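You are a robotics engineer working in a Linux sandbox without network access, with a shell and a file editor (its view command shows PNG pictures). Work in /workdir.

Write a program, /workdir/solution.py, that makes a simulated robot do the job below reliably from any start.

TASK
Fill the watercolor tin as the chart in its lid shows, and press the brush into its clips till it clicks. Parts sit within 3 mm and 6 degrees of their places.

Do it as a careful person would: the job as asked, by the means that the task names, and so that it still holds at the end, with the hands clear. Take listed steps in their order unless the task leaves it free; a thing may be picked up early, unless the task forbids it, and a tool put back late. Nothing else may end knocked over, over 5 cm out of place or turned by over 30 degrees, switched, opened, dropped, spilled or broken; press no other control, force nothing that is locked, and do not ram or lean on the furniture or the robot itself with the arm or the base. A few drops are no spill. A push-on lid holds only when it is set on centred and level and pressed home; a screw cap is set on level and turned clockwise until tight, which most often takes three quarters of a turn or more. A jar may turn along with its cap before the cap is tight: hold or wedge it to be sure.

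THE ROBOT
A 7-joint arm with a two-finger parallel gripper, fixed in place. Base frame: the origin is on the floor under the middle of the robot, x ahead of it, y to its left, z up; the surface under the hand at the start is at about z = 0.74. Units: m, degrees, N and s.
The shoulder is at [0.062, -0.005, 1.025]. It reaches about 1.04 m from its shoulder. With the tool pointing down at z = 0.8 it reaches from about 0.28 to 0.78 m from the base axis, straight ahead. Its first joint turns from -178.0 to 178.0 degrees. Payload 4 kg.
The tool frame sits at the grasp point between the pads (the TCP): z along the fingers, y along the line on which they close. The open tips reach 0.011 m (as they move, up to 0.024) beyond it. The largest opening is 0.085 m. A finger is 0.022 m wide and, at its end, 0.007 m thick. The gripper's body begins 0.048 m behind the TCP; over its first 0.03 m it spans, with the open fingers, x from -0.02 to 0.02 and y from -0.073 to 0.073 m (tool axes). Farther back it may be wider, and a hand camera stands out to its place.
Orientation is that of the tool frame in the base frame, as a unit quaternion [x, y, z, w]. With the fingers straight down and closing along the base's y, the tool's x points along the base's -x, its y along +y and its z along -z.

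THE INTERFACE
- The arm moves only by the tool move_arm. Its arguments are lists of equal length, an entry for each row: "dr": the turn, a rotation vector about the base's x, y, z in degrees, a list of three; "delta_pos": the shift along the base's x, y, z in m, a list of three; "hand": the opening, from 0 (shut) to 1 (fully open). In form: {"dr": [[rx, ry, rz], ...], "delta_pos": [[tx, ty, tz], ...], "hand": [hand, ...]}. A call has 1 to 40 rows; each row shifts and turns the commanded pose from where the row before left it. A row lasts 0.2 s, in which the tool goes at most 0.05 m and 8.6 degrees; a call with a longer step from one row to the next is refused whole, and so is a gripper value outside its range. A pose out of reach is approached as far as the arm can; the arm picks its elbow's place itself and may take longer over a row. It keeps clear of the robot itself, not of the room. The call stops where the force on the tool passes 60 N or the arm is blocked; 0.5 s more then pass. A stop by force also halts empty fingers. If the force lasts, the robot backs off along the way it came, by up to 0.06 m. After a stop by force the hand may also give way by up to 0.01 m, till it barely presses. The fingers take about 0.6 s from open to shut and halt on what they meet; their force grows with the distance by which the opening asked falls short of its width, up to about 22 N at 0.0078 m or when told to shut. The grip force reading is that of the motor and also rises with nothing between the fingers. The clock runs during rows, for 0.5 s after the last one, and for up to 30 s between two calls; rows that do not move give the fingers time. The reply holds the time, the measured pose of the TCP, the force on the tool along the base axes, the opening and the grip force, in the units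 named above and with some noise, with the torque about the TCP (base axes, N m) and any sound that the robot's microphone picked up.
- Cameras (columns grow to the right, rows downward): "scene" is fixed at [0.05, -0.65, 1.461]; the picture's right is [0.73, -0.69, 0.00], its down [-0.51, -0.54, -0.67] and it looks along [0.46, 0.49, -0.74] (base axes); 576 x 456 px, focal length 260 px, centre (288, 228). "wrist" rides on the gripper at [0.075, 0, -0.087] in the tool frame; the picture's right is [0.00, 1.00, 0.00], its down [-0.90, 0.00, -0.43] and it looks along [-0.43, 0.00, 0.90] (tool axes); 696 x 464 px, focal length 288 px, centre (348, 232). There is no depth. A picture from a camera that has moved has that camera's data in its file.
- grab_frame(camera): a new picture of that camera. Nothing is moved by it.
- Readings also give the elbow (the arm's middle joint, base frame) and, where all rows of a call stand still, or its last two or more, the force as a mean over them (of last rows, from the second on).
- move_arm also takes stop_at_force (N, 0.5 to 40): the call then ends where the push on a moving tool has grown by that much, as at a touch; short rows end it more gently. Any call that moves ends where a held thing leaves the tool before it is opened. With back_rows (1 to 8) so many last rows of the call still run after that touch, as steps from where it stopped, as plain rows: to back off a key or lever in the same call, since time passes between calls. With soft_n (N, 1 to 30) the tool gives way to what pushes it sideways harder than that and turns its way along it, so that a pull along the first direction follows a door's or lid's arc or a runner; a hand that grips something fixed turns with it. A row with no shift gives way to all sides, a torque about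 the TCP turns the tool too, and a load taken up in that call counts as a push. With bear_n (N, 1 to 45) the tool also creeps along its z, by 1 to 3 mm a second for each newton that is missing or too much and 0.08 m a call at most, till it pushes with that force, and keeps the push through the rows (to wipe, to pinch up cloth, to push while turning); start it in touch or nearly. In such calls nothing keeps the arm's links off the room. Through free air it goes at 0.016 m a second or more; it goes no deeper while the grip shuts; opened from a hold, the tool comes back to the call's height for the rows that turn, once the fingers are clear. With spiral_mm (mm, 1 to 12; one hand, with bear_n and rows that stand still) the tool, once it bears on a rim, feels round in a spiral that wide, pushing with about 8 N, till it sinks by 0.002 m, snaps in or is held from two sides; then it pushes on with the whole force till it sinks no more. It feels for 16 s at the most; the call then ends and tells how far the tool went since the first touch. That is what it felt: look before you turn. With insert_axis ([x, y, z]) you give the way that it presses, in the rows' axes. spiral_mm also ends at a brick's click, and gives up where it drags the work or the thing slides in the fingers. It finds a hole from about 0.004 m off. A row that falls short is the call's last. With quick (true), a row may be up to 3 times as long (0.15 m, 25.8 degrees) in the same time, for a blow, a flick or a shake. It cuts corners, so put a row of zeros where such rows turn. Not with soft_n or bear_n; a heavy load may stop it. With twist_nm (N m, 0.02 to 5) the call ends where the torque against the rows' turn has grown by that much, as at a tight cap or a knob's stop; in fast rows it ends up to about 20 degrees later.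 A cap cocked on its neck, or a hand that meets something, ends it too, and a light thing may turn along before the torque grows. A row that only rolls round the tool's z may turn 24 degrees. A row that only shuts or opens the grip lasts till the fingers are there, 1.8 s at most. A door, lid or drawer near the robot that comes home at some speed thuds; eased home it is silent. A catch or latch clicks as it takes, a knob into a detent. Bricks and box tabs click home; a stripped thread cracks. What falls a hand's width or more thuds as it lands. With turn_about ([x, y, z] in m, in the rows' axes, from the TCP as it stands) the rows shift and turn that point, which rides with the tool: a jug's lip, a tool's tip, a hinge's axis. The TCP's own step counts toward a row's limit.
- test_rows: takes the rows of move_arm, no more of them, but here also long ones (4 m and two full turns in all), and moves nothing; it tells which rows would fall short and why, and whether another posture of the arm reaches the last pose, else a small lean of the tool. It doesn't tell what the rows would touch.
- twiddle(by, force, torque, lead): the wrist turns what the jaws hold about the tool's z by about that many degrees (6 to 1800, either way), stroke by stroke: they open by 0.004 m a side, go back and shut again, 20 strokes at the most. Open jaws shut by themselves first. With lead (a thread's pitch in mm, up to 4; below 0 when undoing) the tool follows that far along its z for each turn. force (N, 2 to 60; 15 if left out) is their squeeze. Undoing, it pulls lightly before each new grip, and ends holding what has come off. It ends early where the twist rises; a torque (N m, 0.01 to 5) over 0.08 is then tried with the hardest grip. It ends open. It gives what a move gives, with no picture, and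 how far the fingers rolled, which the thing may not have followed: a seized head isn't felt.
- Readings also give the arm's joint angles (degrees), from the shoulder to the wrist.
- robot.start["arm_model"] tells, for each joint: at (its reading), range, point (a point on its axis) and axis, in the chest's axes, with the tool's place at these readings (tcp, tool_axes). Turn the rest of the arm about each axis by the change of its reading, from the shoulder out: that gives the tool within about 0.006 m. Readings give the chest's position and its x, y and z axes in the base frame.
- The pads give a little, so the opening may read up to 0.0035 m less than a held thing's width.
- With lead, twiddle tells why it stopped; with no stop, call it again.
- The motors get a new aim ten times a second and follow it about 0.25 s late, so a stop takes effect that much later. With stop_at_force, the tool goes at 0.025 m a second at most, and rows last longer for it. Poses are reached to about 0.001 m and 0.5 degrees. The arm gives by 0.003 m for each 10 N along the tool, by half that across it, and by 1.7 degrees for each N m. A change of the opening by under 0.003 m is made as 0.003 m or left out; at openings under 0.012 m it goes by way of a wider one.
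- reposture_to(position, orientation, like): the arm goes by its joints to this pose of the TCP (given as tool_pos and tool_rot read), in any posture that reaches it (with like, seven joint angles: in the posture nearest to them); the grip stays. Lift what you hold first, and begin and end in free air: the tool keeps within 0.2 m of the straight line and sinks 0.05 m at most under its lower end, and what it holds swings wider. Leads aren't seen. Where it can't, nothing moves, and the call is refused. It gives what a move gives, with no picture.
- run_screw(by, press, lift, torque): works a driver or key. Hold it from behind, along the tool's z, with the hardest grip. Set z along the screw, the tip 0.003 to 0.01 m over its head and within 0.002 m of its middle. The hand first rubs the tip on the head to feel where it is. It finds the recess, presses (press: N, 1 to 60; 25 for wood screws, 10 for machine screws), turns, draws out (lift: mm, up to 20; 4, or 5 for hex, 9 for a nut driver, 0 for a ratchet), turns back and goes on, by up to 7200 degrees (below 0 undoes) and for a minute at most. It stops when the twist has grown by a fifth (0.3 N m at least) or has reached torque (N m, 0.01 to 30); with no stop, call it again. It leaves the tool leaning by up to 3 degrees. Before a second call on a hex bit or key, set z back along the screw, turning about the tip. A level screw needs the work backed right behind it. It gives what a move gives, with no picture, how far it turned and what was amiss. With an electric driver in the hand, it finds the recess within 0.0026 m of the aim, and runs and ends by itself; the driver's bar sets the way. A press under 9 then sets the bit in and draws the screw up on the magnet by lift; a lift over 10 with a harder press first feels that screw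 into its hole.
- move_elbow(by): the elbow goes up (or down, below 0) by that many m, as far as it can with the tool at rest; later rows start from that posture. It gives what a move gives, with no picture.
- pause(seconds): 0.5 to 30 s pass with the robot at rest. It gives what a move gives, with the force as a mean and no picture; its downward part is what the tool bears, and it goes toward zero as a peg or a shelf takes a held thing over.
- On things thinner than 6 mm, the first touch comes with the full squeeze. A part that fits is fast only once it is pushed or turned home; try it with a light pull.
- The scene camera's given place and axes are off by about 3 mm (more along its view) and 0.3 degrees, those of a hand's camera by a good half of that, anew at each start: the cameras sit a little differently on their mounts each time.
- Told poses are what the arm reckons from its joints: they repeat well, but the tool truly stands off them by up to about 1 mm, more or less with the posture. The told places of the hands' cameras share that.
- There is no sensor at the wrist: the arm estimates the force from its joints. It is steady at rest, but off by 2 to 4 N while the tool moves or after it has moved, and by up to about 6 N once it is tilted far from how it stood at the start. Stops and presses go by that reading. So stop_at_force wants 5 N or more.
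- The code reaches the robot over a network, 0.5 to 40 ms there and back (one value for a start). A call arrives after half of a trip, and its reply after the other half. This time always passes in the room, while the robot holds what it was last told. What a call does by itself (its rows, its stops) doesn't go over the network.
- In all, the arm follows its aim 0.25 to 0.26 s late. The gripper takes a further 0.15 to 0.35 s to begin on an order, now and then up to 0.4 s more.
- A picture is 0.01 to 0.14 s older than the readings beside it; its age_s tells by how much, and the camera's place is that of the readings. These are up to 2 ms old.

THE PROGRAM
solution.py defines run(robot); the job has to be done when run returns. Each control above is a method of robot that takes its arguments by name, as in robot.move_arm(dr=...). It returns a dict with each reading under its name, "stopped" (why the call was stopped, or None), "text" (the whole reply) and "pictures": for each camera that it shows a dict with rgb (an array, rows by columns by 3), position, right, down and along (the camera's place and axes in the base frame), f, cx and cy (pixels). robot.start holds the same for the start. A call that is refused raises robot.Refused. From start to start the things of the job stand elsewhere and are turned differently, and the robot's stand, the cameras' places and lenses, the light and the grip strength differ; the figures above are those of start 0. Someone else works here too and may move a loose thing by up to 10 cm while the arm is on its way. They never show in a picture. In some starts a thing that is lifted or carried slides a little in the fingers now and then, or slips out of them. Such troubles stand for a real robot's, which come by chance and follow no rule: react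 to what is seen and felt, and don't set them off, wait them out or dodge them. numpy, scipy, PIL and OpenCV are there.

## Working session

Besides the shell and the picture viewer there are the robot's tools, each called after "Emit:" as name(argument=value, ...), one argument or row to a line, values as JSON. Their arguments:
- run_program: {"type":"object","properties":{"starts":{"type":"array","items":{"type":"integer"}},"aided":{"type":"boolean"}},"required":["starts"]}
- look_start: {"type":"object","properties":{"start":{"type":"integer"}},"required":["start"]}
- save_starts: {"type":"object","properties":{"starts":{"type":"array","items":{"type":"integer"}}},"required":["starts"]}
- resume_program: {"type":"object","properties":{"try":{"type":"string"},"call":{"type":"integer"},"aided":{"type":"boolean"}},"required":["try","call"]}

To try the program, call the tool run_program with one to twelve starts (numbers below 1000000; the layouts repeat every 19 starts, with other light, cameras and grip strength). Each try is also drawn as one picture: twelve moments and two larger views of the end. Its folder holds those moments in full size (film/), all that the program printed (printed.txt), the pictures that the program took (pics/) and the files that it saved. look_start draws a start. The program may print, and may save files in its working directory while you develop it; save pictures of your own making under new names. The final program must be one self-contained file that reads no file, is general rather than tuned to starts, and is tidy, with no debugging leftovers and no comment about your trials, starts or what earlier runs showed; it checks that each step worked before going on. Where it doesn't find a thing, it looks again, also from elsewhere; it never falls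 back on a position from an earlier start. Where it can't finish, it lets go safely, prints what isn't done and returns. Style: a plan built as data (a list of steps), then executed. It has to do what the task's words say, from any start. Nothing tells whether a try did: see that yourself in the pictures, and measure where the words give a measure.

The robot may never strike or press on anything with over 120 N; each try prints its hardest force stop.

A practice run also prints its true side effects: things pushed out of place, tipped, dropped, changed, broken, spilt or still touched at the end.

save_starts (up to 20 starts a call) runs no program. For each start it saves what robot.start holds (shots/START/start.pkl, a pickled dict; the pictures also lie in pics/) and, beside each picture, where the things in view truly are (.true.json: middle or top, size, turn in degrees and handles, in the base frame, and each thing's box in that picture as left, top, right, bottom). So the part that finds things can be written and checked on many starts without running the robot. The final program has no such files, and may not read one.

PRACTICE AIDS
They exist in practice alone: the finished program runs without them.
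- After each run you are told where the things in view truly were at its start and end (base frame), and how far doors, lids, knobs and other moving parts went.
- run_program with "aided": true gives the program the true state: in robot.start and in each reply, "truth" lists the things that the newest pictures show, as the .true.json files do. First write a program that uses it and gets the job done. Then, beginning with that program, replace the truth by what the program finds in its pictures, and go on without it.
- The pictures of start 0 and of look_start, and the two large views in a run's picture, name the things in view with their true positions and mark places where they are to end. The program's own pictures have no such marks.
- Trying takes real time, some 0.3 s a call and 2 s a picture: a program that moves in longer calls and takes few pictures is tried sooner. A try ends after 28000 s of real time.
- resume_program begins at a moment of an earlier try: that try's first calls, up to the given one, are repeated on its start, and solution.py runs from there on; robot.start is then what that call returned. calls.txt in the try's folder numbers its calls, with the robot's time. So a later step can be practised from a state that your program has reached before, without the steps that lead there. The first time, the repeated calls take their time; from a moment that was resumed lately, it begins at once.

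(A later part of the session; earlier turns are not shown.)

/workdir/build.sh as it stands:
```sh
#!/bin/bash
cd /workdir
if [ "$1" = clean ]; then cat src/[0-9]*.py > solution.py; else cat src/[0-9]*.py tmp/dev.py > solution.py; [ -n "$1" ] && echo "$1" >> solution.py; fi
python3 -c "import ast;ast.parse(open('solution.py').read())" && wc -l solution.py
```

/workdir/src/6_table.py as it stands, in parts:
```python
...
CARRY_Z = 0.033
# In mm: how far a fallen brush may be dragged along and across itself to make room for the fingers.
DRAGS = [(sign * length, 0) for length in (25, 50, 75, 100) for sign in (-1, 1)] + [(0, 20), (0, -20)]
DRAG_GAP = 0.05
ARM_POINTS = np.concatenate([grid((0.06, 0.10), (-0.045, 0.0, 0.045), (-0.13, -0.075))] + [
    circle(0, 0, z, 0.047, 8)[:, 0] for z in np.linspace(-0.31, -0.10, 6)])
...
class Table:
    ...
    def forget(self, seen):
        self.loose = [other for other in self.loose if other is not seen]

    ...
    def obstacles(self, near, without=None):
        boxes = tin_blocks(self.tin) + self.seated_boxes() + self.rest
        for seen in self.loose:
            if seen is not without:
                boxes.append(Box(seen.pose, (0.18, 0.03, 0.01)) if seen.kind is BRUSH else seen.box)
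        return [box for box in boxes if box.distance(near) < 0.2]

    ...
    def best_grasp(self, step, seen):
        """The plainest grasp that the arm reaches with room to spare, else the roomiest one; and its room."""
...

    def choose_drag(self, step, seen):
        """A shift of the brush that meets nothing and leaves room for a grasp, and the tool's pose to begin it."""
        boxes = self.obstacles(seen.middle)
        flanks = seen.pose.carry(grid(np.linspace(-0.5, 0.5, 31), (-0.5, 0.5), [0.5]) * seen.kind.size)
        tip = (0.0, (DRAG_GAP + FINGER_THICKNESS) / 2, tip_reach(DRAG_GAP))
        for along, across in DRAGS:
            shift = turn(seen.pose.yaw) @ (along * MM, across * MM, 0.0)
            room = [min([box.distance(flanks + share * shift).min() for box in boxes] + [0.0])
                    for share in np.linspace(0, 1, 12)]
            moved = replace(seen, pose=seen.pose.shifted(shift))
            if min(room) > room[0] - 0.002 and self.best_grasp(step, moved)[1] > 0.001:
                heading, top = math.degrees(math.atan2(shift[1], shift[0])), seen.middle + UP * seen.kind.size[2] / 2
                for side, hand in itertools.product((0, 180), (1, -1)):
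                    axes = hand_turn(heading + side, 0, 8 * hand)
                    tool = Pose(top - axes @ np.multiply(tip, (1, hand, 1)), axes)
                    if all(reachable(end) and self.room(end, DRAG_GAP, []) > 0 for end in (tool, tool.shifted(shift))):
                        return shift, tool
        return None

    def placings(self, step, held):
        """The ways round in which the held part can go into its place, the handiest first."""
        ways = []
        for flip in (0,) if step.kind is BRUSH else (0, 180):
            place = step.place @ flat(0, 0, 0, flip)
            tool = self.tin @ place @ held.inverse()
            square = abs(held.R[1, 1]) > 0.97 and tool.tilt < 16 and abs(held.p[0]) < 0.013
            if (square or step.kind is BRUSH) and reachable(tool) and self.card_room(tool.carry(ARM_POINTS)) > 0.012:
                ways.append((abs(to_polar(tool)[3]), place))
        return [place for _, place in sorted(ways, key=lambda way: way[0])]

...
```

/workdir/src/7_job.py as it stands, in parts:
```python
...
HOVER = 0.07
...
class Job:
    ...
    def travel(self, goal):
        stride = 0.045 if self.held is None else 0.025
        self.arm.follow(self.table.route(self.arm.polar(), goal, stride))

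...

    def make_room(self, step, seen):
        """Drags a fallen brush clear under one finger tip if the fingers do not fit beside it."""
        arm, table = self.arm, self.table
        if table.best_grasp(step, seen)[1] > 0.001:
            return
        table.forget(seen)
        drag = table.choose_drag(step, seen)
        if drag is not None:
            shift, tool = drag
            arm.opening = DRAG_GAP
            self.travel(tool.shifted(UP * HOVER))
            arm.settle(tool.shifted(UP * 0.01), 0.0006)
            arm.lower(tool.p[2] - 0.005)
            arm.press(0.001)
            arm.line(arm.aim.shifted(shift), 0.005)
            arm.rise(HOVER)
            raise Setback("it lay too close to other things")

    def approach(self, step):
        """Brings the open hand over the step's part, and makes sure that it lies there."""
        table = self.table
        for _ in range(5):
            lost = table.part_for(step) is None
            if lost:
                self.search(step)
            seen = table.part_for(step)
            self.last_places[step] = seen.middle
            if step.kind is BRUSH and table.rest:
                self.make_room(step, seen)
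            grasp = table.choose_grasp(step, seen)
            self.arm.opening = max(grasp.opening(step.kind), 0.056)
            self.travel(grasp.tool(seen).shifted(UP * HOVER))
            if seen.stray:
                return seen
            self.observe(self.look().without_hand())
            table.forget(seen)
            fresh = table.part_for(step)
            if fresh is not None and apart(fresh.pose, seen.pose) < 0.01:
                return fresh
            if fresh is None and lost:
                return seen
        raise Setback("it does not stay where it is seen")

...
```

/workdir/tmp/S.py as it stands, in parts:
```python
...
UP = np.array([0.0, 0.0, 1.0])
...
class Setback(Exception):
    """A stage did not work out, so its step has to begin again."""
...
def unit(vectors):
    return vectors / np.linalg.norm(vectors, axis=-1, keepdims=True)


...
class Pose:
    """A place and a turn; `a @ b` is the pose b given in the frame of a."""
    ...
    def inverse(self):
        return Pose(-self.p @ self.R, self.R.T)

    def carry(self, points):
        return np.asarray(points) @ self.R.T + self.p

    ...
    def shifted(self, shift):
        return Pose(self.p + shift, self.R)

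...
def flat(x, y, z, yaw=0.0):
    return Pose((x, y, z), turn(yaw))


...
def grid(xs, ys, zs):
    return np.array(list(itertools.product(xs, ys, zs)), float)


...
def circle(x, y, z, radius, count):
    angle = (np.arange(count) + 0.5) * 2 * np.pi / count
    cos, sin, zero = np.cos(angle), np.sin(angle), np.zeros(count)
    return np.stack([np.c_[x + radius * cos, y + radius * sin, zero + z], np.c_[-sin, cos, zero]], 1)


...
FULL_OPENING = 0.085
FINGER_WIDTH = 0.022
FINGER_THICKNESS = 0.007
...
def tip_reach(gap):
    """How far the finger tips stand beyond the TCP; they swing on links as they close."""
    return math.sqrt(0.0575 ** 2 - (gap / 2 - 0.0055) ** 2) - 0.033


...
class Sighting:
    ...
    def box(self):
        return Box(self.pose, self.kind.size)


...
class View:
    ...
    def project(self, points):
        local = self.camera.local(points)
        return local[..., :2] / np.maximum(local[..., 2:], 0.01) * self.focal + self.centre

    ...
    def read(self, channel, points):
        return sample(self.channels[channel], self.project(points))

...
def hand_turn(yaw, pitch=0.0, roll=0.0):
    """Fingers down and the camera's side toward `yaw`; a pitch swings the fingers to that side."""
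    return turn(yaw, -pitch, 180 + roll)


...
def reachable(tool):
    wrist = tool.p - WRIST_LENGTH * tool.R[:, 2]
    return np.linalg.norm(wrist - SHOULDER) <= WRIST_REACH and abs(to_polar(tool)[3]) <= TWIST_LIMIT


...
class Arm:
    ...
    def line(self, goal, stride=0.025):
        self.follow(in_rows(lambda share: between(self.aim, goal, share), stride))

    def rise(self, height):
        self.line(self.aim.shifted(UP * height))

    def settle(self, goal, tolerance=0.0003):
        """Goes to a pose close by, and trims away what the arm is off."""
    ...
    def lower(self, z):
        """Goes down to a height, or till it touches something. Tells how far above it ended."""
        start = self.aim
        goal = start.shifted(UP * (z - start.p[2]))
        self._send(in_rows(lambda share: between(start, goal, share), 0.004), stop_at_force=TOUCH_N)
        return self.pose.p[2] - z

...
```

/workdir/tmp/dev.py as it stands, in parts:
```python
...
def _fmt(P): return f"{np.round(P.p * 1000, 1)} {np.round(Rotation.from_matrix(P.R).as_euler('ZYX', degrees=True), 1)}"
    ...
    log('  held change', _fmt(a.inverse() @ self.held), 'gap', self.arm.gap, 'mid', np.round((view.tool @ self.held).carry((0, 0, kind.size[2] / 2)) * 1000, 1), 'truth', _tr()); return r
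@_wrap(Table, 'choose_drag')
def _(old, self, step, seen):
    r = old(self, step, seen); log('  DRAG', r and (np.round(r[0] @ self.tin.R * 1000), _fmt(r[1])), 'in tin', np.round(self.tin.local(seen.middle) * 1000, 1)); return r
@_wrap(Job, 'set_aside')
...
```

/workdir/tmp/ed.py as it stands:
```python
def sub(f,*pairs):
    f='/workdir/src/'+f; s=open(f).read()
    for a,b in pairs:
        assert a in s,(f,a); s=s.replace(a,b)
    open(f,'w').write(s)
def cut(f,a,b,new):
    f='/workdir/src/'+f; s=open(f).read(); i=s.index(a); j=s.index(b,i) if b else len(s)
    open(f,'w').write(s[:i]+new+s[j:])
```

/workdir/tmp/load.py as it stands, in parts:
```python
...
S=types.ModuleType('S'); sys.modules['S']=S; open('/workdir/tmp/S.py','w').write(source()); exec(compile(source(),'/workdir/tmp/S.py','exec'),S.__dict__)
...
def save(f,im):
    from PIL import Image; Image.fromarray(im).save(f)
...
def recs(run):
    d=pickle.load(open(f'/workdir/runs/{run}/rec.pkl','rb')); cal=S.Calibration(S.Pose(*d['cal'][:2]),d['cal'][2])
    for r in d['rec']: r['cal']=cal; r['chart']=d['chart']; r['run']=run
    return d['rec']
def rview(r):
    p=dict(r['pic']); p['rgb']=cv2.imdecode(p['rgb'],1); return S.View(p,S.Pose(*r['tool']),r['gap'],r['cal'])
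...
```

```bash
cd /workdir; cut -c1-230 runs/031_start56/log.txt | grep -v in_place | head -120; cat runs/031_start56/printed.txt; sed -n '14,26p' runs/031_start56/moves.txt | cut -c1-200; grep -A8 '^5[2-4] ' runs/031_start56/moves.txt | cut -c1-200
```

```text
[28 t816 p13] survey tin [560.4  88.6 740. ] [-109.6    0.     0. ] cal [-1.3 -0.8 -1.7] [-0.1 -0.1 -0.1] [139. 128. 115.] loose 0 missing ['white watercolor pan', 'yellow watercolor pan', 'orange watercolor pan', 'red watercolor 
[40 t839 p19]   survey_tin [560.5  89.3 740. ] [-109.7    0.     0. ] 6
[40 t839 p19] == watercolor brush
[40 t839 p19]   SEARCH None
[52 t852 p25]   survey_tin [560.5  89.2 740. ] [-109.7    0.     0. ] 6
[52 t852 p25]   STRAY ok (array([553.2, 110.2, 757.5]), -110, 1, 0.93, True) truth ([0.554, 0.11, 0.756], -110.0, 105) cpu 9
[52 t852 p25]   DRAG (array([-100.,    0.,    0.]), '[529.4 118.7 787.4] [  70.3    0.  -172. ]') in tin [-17.3 -13.9  17.5]
[55 t874 p25]   lower 2.5 drift [ 1.2 -0.6] F 3.8
[58 t881 p25]   SETBACK it lay too close to other things
[60 t883 p25] == watercolor brush
[60 t883 p25]   SEARCH [0.55324006 0.11017834 0.75751283]
[72 t895 p31]   survey_tin [560.4  89.3 740. ] [-109.7    0.     0. ] 6
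[72 t895 p31]   STRAY ok (array([555.7, 128. , 757.6]), -109, 0, 0.92, True) truth ([0.556, 0.128, 0.756], -110.0, 105) cpu 8
[72 t895 p31]   DRAG (array([-75.,  -0.,   0.]), '[531.9 136.4 787.4] [  70.5    0.  -172. ]') in tin [-34.8 -17.4  17.6]
[76 t915 p31]     STOP row 4: F None [-2.2, -3.3, -0.8] [0.5333, 0.1363, 0.7848]
[76 t915 p31]   lower 2.4 drift [ 1.4 -0.1] F -0.8
[79 t921 p31]   SETBACK it lay too close to other things
[81 t923 p31] == watercolor brush
[81 t923 p31]   SEARCH [0.55573846 0.12796525 0.75755243]
[93 t934 p37]   survey_tin [560.4  89.3 740. ] [-109.7    0.     0. ] 6
[93 t934 p37]   STRAY ok (array([556.4, 130.4, 757.6]), -110, 4, 0.94, True) truth ([0.557, 0.13, 0.756], -110.0, 105) cpu 9
[93 t934 p37]   DRAG (array([-75.,  -0.,   0.]), '[532.5 138.8 787.4] [  70.4    0.  -172. ]') in tin [-37.2 -17.7  17.6]
[97 t956 p37]     STOP row 4: F None [2.3, -3.2, 0.7] [0.5319, 0.1382, 0.7854]
[97 t956 p37]   lower 3.0 drift [-0.6 -0.6] F 0.7
[100 t963 p37]   SETBACK it lay too close to other things
[102 t964 p37] == watercolor brush
[102 t964 p37]   SEARCH [0.55635325 0.13036151 0.75755797]
[114 t976 p43]   survey_tin [560.6  89.3 740. ] [-109.7    0.     0. ] 6
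[114 t976 p43]   STRAY ok (array([556.9, 131.8, 757.4]), -110, 0, 0.93, True) truth ([0.557, 0.131, 0.756], -110.0, 105) cpu 9
[114 t976 p43]   DRAG (array([-75.,  -0.,   0.]), '[533.1 140.3 787.3] [  70.4    0.  -172. ]') in tin [-38.8 -17.7  17.4]
[118 t999 p43]   lower 1.9 drift [ 1.1 -0.6] F 4.2
[121 t1005 p43]   SETBACK it lay too close to other things
[123 t1007 p43] END cpu 80 tin q [0.79   0.8235 0.97  ]
25 813.7 7 [0.6316, -0.259, 0.954] [-25.8, 27.1, -1.1, 106.1, -5.2, 4.8, 6.2] 0.0847 0.1 [-1.2, -4.2, -0.5]
27 815.6 7 [0.4792, -0.4683, 0.9543] [-47.9, 27.1, 0.7, 105.9, -6.6, 5.1, 6.9] 0.0847 0.0 [0.2, -3.9, -2.5]
29 829.7 16 [0.4918, 0.0759, 0.9017] [6.9, 17.0, -3.0, 121.6, 1.2, 21.0, 0.0] 0.0847 0.0 [-1.6, -2.7, -0.5]
31 831.0 4 [0.4659, 0.1634, 0.9015] [16.8, 17.1, -5.7, 121.6, 4.2, 21.1, -3.0] 0.0847 0.0 [0.3, -2.4, -0.7]
33 832.8 6 [0.499, -0.0159, 0.9017] [-3.0, 17.1, -0.3, 121.3, -1.8, 21.4, 2.7] 0.0847 0.2 [1.7, -4.1, -0.5]
35 835.0 5 [0.6284, 0.0339, 0.9018] [2.6, 30.8, -0.7, 97.2, -0.2, 31.9, 1.2] 0.0847 0.0 [0.4, -3.3, 0.1]
37 836.5 4 [0.6073, 0.1507, 0.9017] [13.3, 30.7, -2.7, 97.7, 2.6, 31.5, -1.5] 0.0847 0.2 [0.1, -1.7, -1.2]
39 839.2 7 [0.6241, -0.0836, 0.9015] [-7.3, 30.8, 2.0, 97.4, -2.5, 31.5, 2.7] 0.0847 0.1 [0.2, -5.0, -1.2]
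41 843.1 6 [0.4919, 0.0766, 0.9016] [6.8, 17.0, -3.3, 121.7, 1.3, 20.7, 0.0] 0.0847 0.0 [0.7, -2.6, -1.2]
43 844.6 4 [0.4658, 0.1639, 0.9015] [16.8, 17.2, -5.9, 121.4, 4.4, 21.4, -3.1] 0.0847 0.2 [1.2, -3.2, 0.6]
45 846.4 6 [0.4994, -0.0152, 0.9012] [-2.0, 17.1, 0.3, 121.5, -0.8, 21.1, 1.7] 0.0847 0.1 [-1.0, -2.7, -0.3]
47 848.6 5 [0.6279, 0.0346, 0.9012] [2.9, 30.8, -0.5, 97.4, 0.1, 31.6, 0.6] 0.0847 0.0 [0.8, -2.1, -1.6]
49 850.1 4 [0.6071, 0.1516, 0.9015] [13.2, 30.7, -3.0, 97.6, 2.6, 31.6, -1.6] 0.0847 0.0 [1.7, -2.5, 1.3]
53 871.8 12 [0.5291, 0.1182, 0.8579] [-1.2, 41.4, -21.1, 86.5, 10.4, 61.0, 49.0] 0.0502 0.1 [0.7, -1.2, -0.5]
54 873.1 4 [0.5294, 0.1186, 0.7973] [-0.4, 46.7, -19.7, 89.2, 12.1, 53.1, 48.1] 0.0502 0.0 [1.9, -2.8, 0.5]
55 874.4 4 [0.5306, 0.1181, 0.7849] [-0.1, 47.8, -19.2, 89.7, 12.5, 51.2, 47.8] 0.0502 1.0 [0.7, -3.2, 3.8]
56 875.1 1 [0.5305, 0.1182, 0.7849] [0.0, 47.7, -19.2, 89.9, 12.6, 51.0, 47.8] 0.0502 1.0 [0.9, -2.9, 4.7]
57 880.0 22 [0.5634, 0.2117, 0.783] [10.3, 53.7, -18.6, 75.9, 11.6, 58.3, 41.1] 0.0509 1.0 [-0.6, -7.2, 6.0]
58 881.3 4 [0.5631, 0.2129, 0.8516] [9.7, 48.4, -20.0, 72.8, 10.0, 66.7, 41.8] 0.0502 0.0 [-0.1, -3.1, -0.2]
59 882.2 1 [0.5631, 0.2129, 0.8516] [9.7, 48.4, -20.0, 72.7, 10.0, 66.7, 41.8] 0.0566 0.0 [-0.3, -3.2, -0.3]
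60 883.1 2 [0.5632, 0.2129, 0.8517] [9.7, 48.4, -20.0, 72.7, 10.0, 66.7, 41.8] 0.0566 0.1 [-0.2, -3.2, -0.2]
61 886.4 10 [0.4922, 0.0763, 0.9004] [6.3, 17.3, -3.7, 121.4, 1.1, 21.0, 0.3] 0.0847 0.0 [0.0, -1.3, 0.3]
63 887.7 4 [0.4658, 0.164, 0.9006] [16.9, 17.2, -5.8, 121.7, 4.5, 20.7, -3.3] 0.0847 0.0 [0.2, -2.6, -0.8]
```

```bash
cd /workdir/tmp; cat > e1.py <<'E'
from ed import *
cut('6_table.py', "    def choose_drag(self", "    def placings(", '''    def choose_push(self, step, seen):
        """A lengthwise shift that leaves room to grasp the brush, and the tool's pose with a finger behind it."""
        boxes, length = self.obstacles(seen.middle), seen.kind.size[0]
        flanks = seen.pose.carry(grid(np.linspace(-0.5, 0.5, 31), (-0.5, 0.5), [0.5]) * seen.kind.size)
        level, shares = flat(*seen.pose.p, seen.pose.yaw), np.linspace(0, 1, 15)
        height = seen.kind.tips_at + tip_reach(FULL_OPENING)
        for sign, distance in itertools.product((1, -1), np.arange(0.025, 0.14, 0.0125)):
            shift, behind = level.R @ (sign * distance, 0.0, 0.0), -sign * (length + FINGER_WIDTH) / 2
            tools = [level @ Pose((behind, hand * (FULL_OPENING + FINGER_THICKNESS) / 2 + y, height), hand_turn(side))
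                     for side in (0, 180) for hand in (1, -1) for y in (0.0, 0.002, -0.002)]
            ways = [(min(self.room(tool.shifted(share * shift), FULL_OPENING, boxes) for share in shares), tool)
                    for tool in tools if reachable(tool) and reachable(tool.shifted(shift))]
            room, tool = max(ways, key=lambda way: way[0], default=(0.0, None))
            slack = [min([box.distance(flanks + share * shift).min() for box in boxes] + [0.0]) for share in shares]
            if room > 0.001 and min(slack) > slack[0] - 0.002:
                if self.best_grasp(step, replace(seen, pose=seen.pose.shifted(shift)))[1] > 0.001:
                    return tool.shifted(-0.004 * unit(shift)), tool.shifted(shift + 0.003 * unit(shift))
        return None

''')
sub('6_table.py',
 ("# In mm: how far a fallen brush may be dragged along and across itself to make room for the fingers.\nDRAGS = [(sign * length, 0) for length in (25, 50, 75, 100) for sign in (-1, 1)] + [(0, 20), (0, -20)]\nDRAG_GAP = 0.05\n",""),
 ('"""A lengthwise shift that leaves room to grasp the brush, and the tool\'s pose with a finger behind it."""',
  '"""The tool\'s first and last pose for pushing the brush lengthwise to where there is room to grasp it."""'))
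cut('7_job.py', "    def make_room(self", "    def approach(", '''    def make_room(self, step, seen):
        """Pushes a fallen brush clear with one open finger if the fingers do not fit beside it."""
        arm, table = self.arm, self.table
        if table.best_grasp(step, seen)[1] > 0.001:
            return
        table.forget(seen)
        push = table.choose_push(step, seen)
        if push is not None:
            first, last = push
            arm.opening = FULL_OPENING
            self.travel(first.shifted(UP * HOVER))
            arm.settle(first.shifted(UP * 0.025))
            if arm.lower(first.p[2] - 0.001) < 0.003:
                arm.line(last.shifted(-UP * 0.001), 0.006)
            arm.rise(HOVER)
            raise Setback("it lay too close to other things")

''')
E
python3 e1.py
python3 - <<'E'
import re
s=open('/workdir/tmp/dev.py').read()
s=s.replace("'choose_drag'","'choose_push'").replace("(np.round(r[0] @ self.tin.R * 1000), _fmt(r[1]))","[_fmt(self.tin.inverse() @ x) for x in r]").replace("DRAG","PUSH")
open('/workdir/tmp/dev.py','w').write(s)
E
cd ..; ./build.sh '_ONLY=[14];_PRE=2;_DROP=0;ATTEMPTS=4'
```

```text
1653 solution.py
```

Emit:
resume_program(
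  try="028_start56",
  call=585,
  aided=true,
)

```text
start 56: the program ran to its end; ended at 985 s after 133 calls; force stops 0; side effects: none; picture: runs/032_start56/film.png
truly, at the start (base frame, m): watercolor tin middle [0.561, 0.089, 0.75], turned -110.0 degrees; teal watercolor pan middle [0.353, 0.305, 0.747], turned 119.0 degrees; red watercolor pan middle [0.686, 0.341, 0.747], turned 30.0 degrees; black watercolor pan middle [0.537, 0.447, 0.747], turned -163.0 degrees; yellow watercolor pan middle [0.597, 0.364, 0.747], turned 53.0 degrees; pink watercolor pan middle [0.543, 0.311, 0.747], turned 83.0 degrees; brown watercolor pan middle [0.485, 0.29, 0.747], turned 36.0 degrees; green watercolor pan middle [0.536, -0.116, 0.747], turned -91.0 degrees; white watercolor pan middle [0.581, -0.182, 0.747], turned -20.0 degrees; purple watercolor pan middle [0.842, -0.187, 0.747], turned -107.0 degrees; orange watercolor pan middle [0.411, -0.118, 0.747], turned 174.0 degrees; grey watercolor pan middle [0.585, -0.496, 0.747], turned -122.0 degrees; blue watercolor pan middle [0.784, -0.185, 0.747], turned 16.0 degrees; small mixing cup middle [0.582, -0.281, 0.749], turned 161.0 degrees; yellow lifting sponge middle [0.554, 0.529, 0.749], turned -35.0 degrees; watercolor brush middle [0.688, -0.215, 0.754], turned -62.0 degrees
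truly, at the end (base frame, m): watercolor tin middle [0.561, 0.089, 0.75], turned -110.0 degrees; teal watercolor pan middle [0.55, 0.182, 0.753], turned 70.0 degrees; red watercolor pan middle [0.604, 0.088, 0.753], turned 71.0 degrees; black watercolor pan middle [0.503, 0.049, 0.753], turned -110.0 degrees; yellow watercolor pan middle [0.628, 0.154, 0.753], turned 71.0 degrees; pink watercolor pan middle [0.592, 0.055, 0.753], turned 70.0 degrees; brown watercolor pan middle [0.526, 0.116, 0.753], turned 70.0 degrees; green watercolor pan middle [0.538, 0.148, 0.753], turned 70.0 degrees; white watercolor pan middle [0.639, 0.187, 0.753], turned 70.0 degrees; purple watercolor pan middle [0.58, 0.021, 0.753], turned -110.0 degrees; orange watercolor pan middle [0.616, 0.121, 0.753], turned -110.0 degrees; grey watercolor pan middle [0.514, 0.082, 0.753], turned 71.0 degrees; blue watercolor pan middle [0.561, 0.214, 0.753], turned 70.0 degrees; small mixing cup middle [0.562, -0.029, 0.754], turned -97.0 degrees; yellow lifting sponge middle [0.485, -0.002, 0.754], turned 70.0 degrees; watercolor brush middle [0.571, 0.118, 0.757], turned -109.0 degrees
```

```bash
cd /workdir; cut -c1-230 runs/032_start56/log.txt | grep -v in_place | head -120; cat runs/032_start56/printed.txt
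```

```text
[28 t813 p13] survey tin [560.3  88.6 740. ] [-109.6    0.     0. ] cal [-1.3 -0.8 -1.7] [-0.1 -0.1 -0.1] [139. 128. 115.] loose 0 missing ['white watercolor pan', 'yellow watercolor pan', 'orange watercolor pan', 'red watercolor 
[40 t836 p19]   survey_tin [560.5  89.3 740. ] [-109.7    0.     0. ] 6
[40 t836 p19] == watercolor brush
[40 t836 p19]   SEARCH None
[52 t848 p25]   survey_tin [560.5  89.3 740. ] [-109.7    0.     0. ] 6
[52 t848 p25]   STRAY ok (array([553.2, 110.3, 757.6]), -110, 1, 0.94, True) truth ([0.554, 0.11, 0.756], -110.0, 105) cpu 11
[52 t848 p25]   PUSH ['[-122.3  -62.    26.1] [180.   0. 180.]', '[ -2.8 -62.   26.1] [180.   0. 180.]'] in tin [-17.3 -13.9  17.6]
[58 t880 p25]   lower -0.6 drift [-1.1 -0.3] F -1.2
[60 t886 p25]   SETBACK it lay too close to other things
[62 t888 p25] == watercolor brush
[62 t888 p25]   SEARCH [0.55323546 0.11027772 0.75756128]
[74 t898 p31]   survey_tin [560.6  89.2 740. ] [-109.7    0.     0. ] 6
[74 t898 p31]   STRAY ok (array([513.8,   1.6, 758.8]), -110, 2, 0.93, True) truth ([0.514, 0.001, 0.758], -110.0, 105) cpu 9
[74 t898 p31]   grasp [180, 0, 0, 0.05, 0, 0.006] r 0.452 room 4.9 cpu 0.7
[75 t910 p31]   seen [513.8   1.6 758.8] -110.5 q 0.93 truth ([0.514, 0.001, 0.758], -110.0, 105) mis False
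[75 t910 p31]   grasp [180, 0, 0, 0.05, 0, 0.006] r 0.452 room 4.9 cpu 0.7
[79 t916 p31]   lower 0.0 drift [-0.2 -0.4] F -0.4
[82 t920 p31]   ASIDE
[83 t921 p31]     STOP row 1: the held thing left the tool None [2.0, -5.1, -0.1] [0.4954, -0.0446, 0.7999]
[83 t921 p31]   SETBACK the arm was stopped: stopped in row 1: the held thing left the tool; the commanded pose is now the measured one
[87 t925 p31] == watercolor brush
[87 t925 p31]   SEARCH [0.51284757 0.00269287 0.77452994]
[99 t935 p37]   survey_tin [560.5  89.2 740. ] [-109.7    0.     0. ] 6
[99 t935 p37]   STRAY ok (array([511.1,   0.2, 759. ]), -110, 1, 0.89, True) truth ([0.512, 0.0, 0.758], -110.0, 105) cpu 9
[99 t935 p37]   grasp [180, 0, 0, 0.05, 0, 0.006] r 0.449 room 5.0 cpu 0.7
[100 t947 p37]   seen [511.1   0.2 759. ] -110.2 q 0.89 truth ([0.512, 0.0, 0.758], -110.0, 105) mis False
[100 t947 p37]   grasp [180, 0, 0, 0.05, 0, 0.006] r 0.449 room 5.0 cpu 0.7
[103 t952 p37]   lower -0.2 drift [0.4 0.2] F -0.8
[106 t955 p37]   ASIDE
[108 t958 p38]   held change [-1.2 -0.1 -0.5] [ 0.1 -0.   0. ] gap 0.0095 mid [409.  139.  777.5] truth ([0.409, 0.138, 0.776], -90.0, 106)
[110 t961 p38]     STOP row 6: F None [0.1, -2.1, 2.1] [0.4101, 0.088, 0.7656]
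[110 t961 p38]   lower 1.1 drift [0.8 0.1] F 2.1
[112 t964 p38]   grasp [180, 0, 0, 0, 0, 0.006] r 0.376 room 52.9 cpu 0.0
[114 t965 p39]   seen [408.8 138.1 745. ] -89.7 q 1.0 truth ([0.409, 0.138, 0.745], -90.0, 105) mis False
[114 t965 p39]   grasp [180, 0, 0, 0, 0, 0.006] r 0.375 room 52.8 cpu 0.0
[119 t971 p39]   lower 0.3 drift [-0.   0.6] F -0.1
[124 t977 p40]   held change [-0.5 -0.  -0.5] [ 0.1 -0.6 -0. ] gap 0.0095 mid [571.3 118.2 777.6] truth ([0.571, 0.118, 0.778], -109.0, 105)
[126 t979 p40]   lower -0.1 drift [-0.4  0.2] F 1.1
[130 t982 p40]     STOP None snap [-1.2, -4.1, 10.6] [0.5717, 0.1185, 0.7782]
[133 t985 p40] END cpu 63 tin q [0.8   0.806 0.97 ]
```

```bash
cd /workdir; ./build.sh '_ONLY=[14];_PRE=1;_DROP=10;ATTEMPTS=20;_SEED=3'
```

```text
1653 solution.py
```

Emit:
resume_program(
  try="023_start56",
  call=491,
  aided=true,
)

```text
start 56: the program ran to its end; ended at 1341 s after 451 calls; force stops 0; side effects: none; picture: runs/033_start56/film.png
truly, at the start (base frame, m): watercolor tin middle [0.561, 0.089, 0.75], turned -110.0 degrees; teal watercolor pan middle [0.353, 0.305, 0.747], turned 119.0 degrees; red watercolor pan middle [0.686, 0.341, 0.747], turned 30.0 degrees; black watercolor pan middle [0.537, 0.447, 0.747], turned -163.0 degrees; yellow watercolor pan middle [0.597, 0.364, 0.747], turned 53.0 degrees; pink watercolor pan middle [0.543, 0.311, 0.747], turned 83.0 degrees; brown watercolor pan middle [0.485, 0.29, 0.747], turned 36.0 degrees; green watercolor pan middle [0.536, -0.116, 0.747], turned -91.0 degrees; white watercolor pan middle [0.581, -0.182, 0.747], turned -20.0 degrees; purple watercolor pan middle [0.842, -0.187, 0.747], turned -107.0 degrees; orange watercolor pan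 middle [0.411, -0.118, 0.747], turned 174.0 degrees; grey watercolor pan middle [0.585, -0.496, 0.747], turned -122.0 degrees; blue watercolor pan middle [0.784, -0.185, 0.747], turned 16.0 degrees; small mixing cup middle [0.582, -0.281, 0.749], turned 161.0 degrees; yellow lifting sponge middle [0.554, 0.529, 0.749], turned -35.0 degrees; watercolor brush middle [0.688, -0.215, 0.754], turned -62.0 degrees
truly, at the end (base frame, m): watercolor tin middle [0.558, 0.083, 0.75], turned -109.0 degrees; teal watercolor pan middle [0.546, 0.175, 0.753], turned 71.0 degrees; red watercolor pan middle [0.6, 0.082, 0.753], turned 71.0 degrees; black watercolor pan middle [0.5, 0.043, 0.753], turned -109.0 degrees; yellow watercolor pan middle [0.624, 0.148, 0.753], turned 71.0 degrees; pink watercolor pan middle [0.589, 0.049, 0.753], turned 71.0 degrees; brown watercolor pan middle [0.523, 0.109, 0.753], turned 71.0 degrees; green watercolor pan middle [0.535, 0.142, 0.753], turned 71.0 degrees; white watercolor pan middle [0.635, 0.181, 0.753], turned 71.0 degrees; purple watercolor pan middle [0.577, 0.016, 0.753], turned -109.0 degrees; orange watercolor pan middle [0.612, 0.115, 0.753], turned -109.0 degrees; grey watercolor pan middle [0.511, 0.076, 0.753], turned 71.0 degrees; blue watercolor pan middle [0.558, 0.208, 0.753], turned 71.0 degrees; small mixing cup middle [0.56, -0.035, 0.754], turned -97.0 degrees; yellow lifting sponge middle [0.482, -0.008, 0.754], turned 71.0 degrees; watercolor brush middle [0.567, 0.112, 0.757], turned -109.0 degrees
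```

```bash
cd /workdir; cut -c1-200 runs/033_start56/log.txt | grep -vE 'in_place|survey|==|SEARCH|seen |injected' | awk '!(/grasp/ && last~/grasp/){print}{last=$0}' | head -120; cat runs/033_start56/printed.txt
```

```text
[40 t711 p19]   grasp [0, 0, 0, 0, 0, 0.006] r 0.668 room 76.3 cpu 0.0
[46 t721 p20]   lower 0.4 drift [-0.1 -0.7] F -1.3
[67 t746 p26]   STRAY ok (array([582.4, 104.8, 757.8]), -111, 0, 0.89, True) truth ([0.583, 0.105, 0.757], -111.0, 16) cpu 11
[67 t746 p26]   PUSH ['[-128.   -30.4   26.3] [178.8   0.  180. ]', '[  3.9 -33.1  26.3] [178.8   0.  180. ]'] in tin [-22.1  15.4  17.8]
[75 t780 p26]   lower -0.1 drift [-0.6 -0.3] F -1.8
[77 t787 p26]   SETBACK it lay too close to other things
[91 t798 p32]   STRAY ok (array([536.2, -15.4, 759. ]), -111, 2, 0.96, True) truth ([0.537, -0.016, 0.758], -111.0, 15) cpu 11
[91 t798 p32]   grasp [180, 0, 0, 0.05, 0, 0.006] r 0.474 room 5.1 cpu 0.8
[98 t821 p32]   lower 0.2 drift [-0.2 -0.5] F 1.1
[101 t824 p32]   ASIDE
[103 t827 p33]   held change [-0.7 -0.1 -0.6] [0.  0.3 0. ] gap 0.0095 mid [ 505.  -175.7  776.7] truth ([0.504, -0.176, 0.776], -131.0, 15)
[105 t830 p33]   lower 0.4 drift [-0.1 -0.6] F 1.8
[107 t832 p33]   grasp [180, 0, 0, 0, 0, 0.006] r 0.475 room 95.2 cpu 0.0
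[112 t838 p34]   lower -0.3 drift [ 0.  -0.3] F -0.8
[133 t860 p40]   STRAY ok (array([613.3, 116.2, 766.5]), -94, 2, 0.98, True) truth ([0.614, 0.116, 0.765], -93.0, 15) cpu 9
[133 t860 p40]   grasp [180, 0, 0, 0, 0, 0.006] r 0.564 room 4.0 cpu 0.0
[137 t876 p40]   lower -0.3 drift [-0.5 -0.7] F -0.4
[158 t897 p46]   STRAY ok (array([506.6,  29.5, 768.6]), -118, 2, 0.96, True) truth ([0.507, 0.029, 0.767], -118.0, 15) cpu 8
[158 t897 p46]   grasp [180, 0, 0, 0, 0, 0.006] r 0.446 room 6.0 cpu 0.0
[164 t913 p46]   lower -0.4 drift [-0.3  0.4] F -0.1
[185 t933 p52]   STRAY ok (array([646.7,  51.8, 748.8]), -113, 1, 0.99, True) truth ([0.647, 0.052, 0.748], -113.0, 40) cpu 8
[185 t933 p52]   grasp [180, 0, 0, 0, 0, 0.006] r 0.587 room 2.1 cpu 0.0
[190 t948 p52]   lower 2.5 drift [0.6 0.3] F 2.0
[192 t950 p52]   SETBACK it is not between the fingers
[206 t964 p58]   STRAY ok (array([647.4,  51.8, 748.7]), -113, 3, 0.99, True) truth ([0.647, 0.052, 0.748], -113.0, 75) cpu 8
[206 t964 p58]   grasp [180, 0, 0, 0, 0, 0.006] r 0.588 room 2.4 cpu 0.0
[211 t979 p58]   lower 2.5 drift [0.5 0.4] F 3.3
[213 t981 p58]   SETBACK it is not between the fingers
[227 t994 p64]   STRAY ok (array([656.5,  48.2, 748.9]), -113, 0, 0.97, True) truth ([0.657, 0.048, 0.748], -113.0, 172) cpu 10
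[227 t994 p64]   grasp [180, 0, 0, 0, 0, 0.006] r 0.597 room 2.6 cpu 0.0
[231 t1011 p64]   lower 0.7 drift [0.3 0.6] F -1.3
[252 t1031 p70]   STRAY ok (array([552.2, 118.3, 757.9]), -109, 0, 0.92, True) truth ([0.553, 0.118, 0.757], -109.0, 107) cpu 10
[252 t1031 p70]   PUSH ['[-136.4  -60.3   26.4] [  0.   0. 180.]', '[ -4.4 -60.3  26.4] [  0.   0. 180.]'] in tin [-31.4 -16.3  17.9]
[260 t1064 p70]   lower -0.4 drift [-1.   0.4] F -2.1
[262 t1071 p70]   SETBACK it lay too close to other things
[276 t1084 p76]   STRAY ok (array([509.8,  -3.1, 759. ]), -110, 2, 0.88, True) truth ([0.51, -0.003, 0.758], -110.0, 105) cpu 9
[276 t1084 p76]   grasp [180, 0, 0, 0.05, 0, 0.006] r 0.448 room 5.1 cpu 0.7
[281 t1103 p76]   lower 0.2 drift [-0.3  0.4] F 2.2
[284 t1106 p76]   ASIDE
[286 t1109 p77]   held change [ 0.2 -0.1 -2.1] [ 0. -0.  0.] gap 0.0095 mid [ 485.7 -167.8  775.3] truth ([0.486, -0.168, 0.776], -131.0, 106)
[288 t1112 p77]   lower -0.2 drift [-0.4  0.3] F -1.6
[290 t1114 p77]   grasp [180, 0, 0, 0, 0, 0.006] r 0.454 room 94.4 cpu 0.0
[296 t1121 p78]   lower 0.0 drift [-0.6 -0.3] F -1.0
[317 t1143 p84]   STRAY ok (array([733.7,  24.1, 748.6]), -111, 4, 0.89, True) truth ([0.734, 0.024, 0.748], -111.0, 102) cpu 9
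[317 t1143 p84]   grasp [180, 0, 0, 0, 0, 0.006] r 0.673 room 2.4 cpu 0.0
[321 t1159 p84]   lower -0.0 drift [-0.4 -0.4] F -1.3
[342 t1181 p90]   STRAY ok (array([570.7, 211.2, 766.3]), -84, 2, 1.0, True) truth ([0.571, 0.211, 0.765], -84.0, 105) cpu 10
[342 t1181 p90]   grasp [180, 0, 0, 0, 0, 0.006] r 0.553 room 3.8 cpu 0.0
[348 t1200 p90]   lower -0.5 drift [-0.7 -0.3] F -1.5
[357 t1209 p90]   grasp [180, 0, 0, -0.025, 0, 0.006] r 0.555 room 6.7 cpu 0.5
[371 t1223 p97]   STRAY ok (array([577.5, 129.4, 760.3]), -100, 2, 0.98, True) truth ([0.578, 0.129, 0.759], -100.0, 118) cpu 11
[371 t1223 p97]   grasp [180, 0, 0, -0.005, 0, 0.0035] r 0.533 room 2.0 cpu 0.0
[377 t1243 p97]   lower -0.4 drift [-0.1 -0.1] F -1.4
[398 t1264 p103]   STRAY ok (array([598.2, 129.8, 766.4]), -87, 1, 1.0, True) truth ([0.599, 0.13, 0.765], -87.0, 165) cpu 11
[398 t1264 p103]   grasp [180, 0, 0, 0, 0, 0.006] r 0.553 room 3.9 cpu 0.0
[406 t1285 p103]   lower -0.2 drift [ 0.2 -0.1] F -0.3
[427 t1305 p109]   STRAY ok (array([586.4,  76.9, 766.5]), -104, 1, 0.97, True) truth ([0.587, 0.077, 0.765], -104.0, 165) cpu 11
[427 t1305 p109]   grasp [180, 0, 0, 0, 0, 0.006] r 0.531 room 4.0 cpu 0.0
[432 t1323 p109]   lower -0.5 drift [-0.3 -0.7] F -0.7
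[437 t1327 p110]   held change [ 0.1 -0.  -0.8] [0.1 0.2 0. ] gap 0.0095 mid [566.8 111.3 777.3] truth ([0.567, 0.111, 0.777], -109.0, 165)
[444 t1335 p110]   lower 1.4 drift [ 0.2 -0.2] F 1.6
[448 t1338 p110]     STOP None snap [-4.0, -4.9, 12.9] [0.5683, 0.1121, 0.7774]
[451 t1341 p110] END cpu 188 tin q [0.81 0.88 0.97]
```

```bash
cd /workdir; grep -E 'survey_tin' runs/033_start56/log.txt | cut -c1-90; awk -F'[][ ]' '$2>=342 && $2<=372' runs/033_start56/log.txt | cut -c1-200; awk '$1>=343 && $1<=360' runs/033_start56/moves.txt | cut -c1-170; cd tmp; cat > t49.py <<'E'
from load import *
R=recs('033_start56')
tiles=[]
for r in R:
    if r['n'] in (47,48,50,52):
        v=rview(r); tin=S.Pose(*r['tin'])
        c=v.project(tin.carry([-0.02,0.08,0.01])); k=4; im=np.clip(v.rgb*150*1.6,0,255).astype(np.uint8)
        im=cv2.getRectSubPix(im,(190,120),tuple(map(float,np.round(c)))); im=cv2.resize(im,None,fx=k,fy=k,interpolation=cv2.INTER_CUBIC)
        for y,col in ((0.074,(0,255,0)),(0.078,(0,255,255))):
            px=(v.project(tin.carry(S.grid(np.linspace(-.1,.06,9),[y],[S.TRAY_Z])))-np.round(c)+np.array([94.5,59.5])+.5)*k-.5
            for p in px: cv2.circle(im,tuple(np.round(p).astype(int)),2,col,-1)
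        tiles.append(im)
save('o.png',np.vstack([np.hstack(tiles[:2]),np.hstack(tiles[2:])]))
E
python3 t49.py
```

```text
[40 t711 p19]   survey_tin [560.5  89.3 740. ] [-109.7    0.     0. ] 6
[67 t746 p26]   survey_tin [560.4  89.2 740. ] [-109.7    0.     0. ] 6
[91 t798 p32]   survey_tin [557.3  83.2 740. ] [-109.3    0.     0. ] 6
[133 t860 p40]   survey_tin [557.3  83.2 740. ] [-109.3    0.     0. ] 6
[158 t897 p46]   survey_tin [557.3  83.2 740. ] [-109.3    0.     0. ] 6
[185 t933 p52]   survey_tin [557.2  83.1 740. ] [-109.3    0.     0. ] 6
[206 t964 p58]   survey_tin [557.4  83.2 740. ] [-109.3    0.     0. ] 6
[227 t994 p64]   survey_tin [557.2  83.2 740. ] [-109.3    0.     0. ] 6
[252 t1031 p70]   survey_tin [557.2  83.3 740. ] [-109.3    0.     0. ] 6
[276 t1084 p76]   survey_tin [557.2  83.2 740. ] [-109.3    0.     0. ] 6
[317 t1143 p84]   survey_tin [557.3  83.1 740. ] [-109.3    0.     0. ] 6
[342 t1181 p90]   survey_tin [557.2  83.1 740. ] [-109.3    0.     0. ] 6
[371 t1223 p97]   survey_tin [557.4  83.  740. ] [-109.3    0.     0. ] 6
[398 t1264 p103]   survey_tin [557.2  83.1 740. ] [-109.3    0.     0. ] 6
[427 t1305 p109]   survey_tin [557.3  83.2 740. ] [-109.3    0.     0. ] 6
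[342 t1181 p90]   survey_tin [557.2  83.1 740. ] [-109.3    0.     0. ] 6
[342 t1181 p90]   STRAY ok (array([570.7, 211.2, 766.3]), -84, 2, 1.0, True) truth ([0.571, 0.211, 0.765], -84.0, 105) cpu 10
[342 t1181 p90]   grasp [180, 0, 0, 0, 0, 0.006] r 0.553 room 3.8 cpu 0.0
[343 t1193 p90]   seen [570.7 211.2 766.3] -84.0 q 1.0 truth ([0.571, 0.211, 0.765], -84.0, 105) mis False
[343 t1193 p90]   grasp [180, 0, 0, 0, 0, 0.006] r 0.553 room 3.8 cpu 0.0
[348 t1200 p90]   lower -0.5 drift [-0.7 -0.3] F -1.5
[353 t1205 p90]   SETBACK injected drop
[357 t1209 p90] == watercolor brush
[357 t1209 p90]   grasp [180, 0, 0, -0.025, 0, 0.006] r 0.555 room 6.7 cpu 0.5
[359 t1212 p91]   SEARCH [0.56294705 0.23468068 0.74504162]
[371 t1223 p97]   survey_tin [557.4  83.  740. ] [-109.3    0.     0. ] 6
[371 t1223 p97]   STRAY ok (array([577.5, 129.4, 760.3]), -100, 2, 0.98, True) truth ([0.578, 0.129, 0.759], -100.0, 118) cpu 11
[371 t1223 p97]   grasp [180, 0, 0, -0.005, 0, 0.0035] r 0.533 room 2.0 cpu 0.0
[372 t1237 p97]   seen [577.5 129.4 760.3] -100.4 q 0.98 truth ([0.578, 0.129, 0.759], -100.0, 118) mis False
[372 t1237 p97]   grasp [180, 0, 0, -0.005, 0, 0.0035] r 0.533 room 2.0 cpu 0.0
343 1193.3 15 [0.5705, 0.2101, 0.8571] [9.6, 45.2, -23.1, 78.9, 18.8, 59.5, 59.9] 0.0559 0.0 [0.7, -1.8, 0.0]
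344 1194.8 2 [0.5706, 0.2099, 0.8572] [9.6, 45.1, -23.1, 78.9, 18.7, 59.5, 59.9] 0.022 0.1 [0.2, -2.1, -0.3]
345 1196.0 3 [0.5711, 0.2106, 0.8118] [10.2, 48.7, -21.8, 81.2, 20.2, 53.8, 58.7] 0.022 0.0 [0.8, -1.3, -1.7]
346 1196.8 2 [0.5713, 0.2104, 0.8132] [10.2, 48.6, -21.9, 81.2, 20.1, 53.9, 58.8] 0.022 0.0 [1.2, -0.6, -2.0]
347 1197.8 2 [0.5706, 0.2112, 0.8132] [10.5, 48.8, -21.8, 80.6, 20.1, 54.7, 58.7] 0.022 0.0 [0.8, 0.1, -1.9]
348 1199.7 7 [0.57, 0.2109, 0.7855] [10.8, 51.1, -21.0, 81.7, 21.0, 51.4, 58.0] 0.022 0.0 [-0.1, -3.1, -1.5]
349 1201.0 1 [0.57, 0.2109, 0.7857] [10.8, 51.1, -21.0, 81.7, 21.0, 51.4, 58.1] 0.0095 34.4 [-0.3, -3.1, -1.1]
350 1202.1 3 [0.57, 0.2109, 0.7857] [10.8, 51.1, -21.0, 81.7, 21.0, 51.4, 58.1] 0.0095 34.5 [-0.2, -3.1, -1.1]
351 1203.0 2 [0.57, 0.211, 0.8063] [10.5, 49.3, -21.6, 81.0, 20.3, 53.8, 58.5] 0.0095 35.0 [0.8, -1.7, -1.1]
352 1204.5 5 [0.5788, 0.1286, 0.7976] [3.5, 47.4, -17.2, 86.0, 16.0, 49.0, 49.8] 0.0095 34.5 [1.2, -1.6, -0.3]
353 1205.4 1 [0.5791, 0.1289, 0.7971] [3.5, 47.4, -17.2, 86.0, 16.0, 48.9, 49.8] 0.0243 0.1 [1.3, -2.6, 0.1]
354 1206.1 1 [0.5791, 0.1289, 0.7972] [3.5, 47.4, -17.2, 86.0, 16.0, 48.9, 49.8] 0.0243 0.2 [1.3, -2.6, 0.1]
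355 1207.2 3 [0.5791, 0.1289, 0.7971] [3.5, 47.4, -17.2, 86.0, 16.0, 48.9, 49.8] 0.0243 0.0 [1.2, -2.6, 0.0]
356 1208.3 1 [0.5791, 0.1289, 0.7972] [3.5, 47.4, -17.2, 86.0, 16.0, 48.9, 49.8] 0.0315 0.1 [1.2, -2.6, 0.1]
357 1209.4 3 [0.5786, 0.1288, 0.8398] [2.9, 43.8, -18.3, 84.1, 14.8, 54.4, 50.7] 0.0315 0.1 [1.3, -2.0, 0.9]
358 1212.0 4 [0.5599, 0.2596, 0.8363] [15.5, 48.2, -22.3, 76.7, 19.2, 59.1, 54.8] 0.0562 0.1 [-1.1, -1.7, -1.4]
360 1215.4 13 [0.4874, 0.0707, 0.9005] [7.2, 16.6, -2.0, 122.6, 0.2, 20.5, 0.8] 0.0851 0.1 [0.2, -3.0, -1.3]
```

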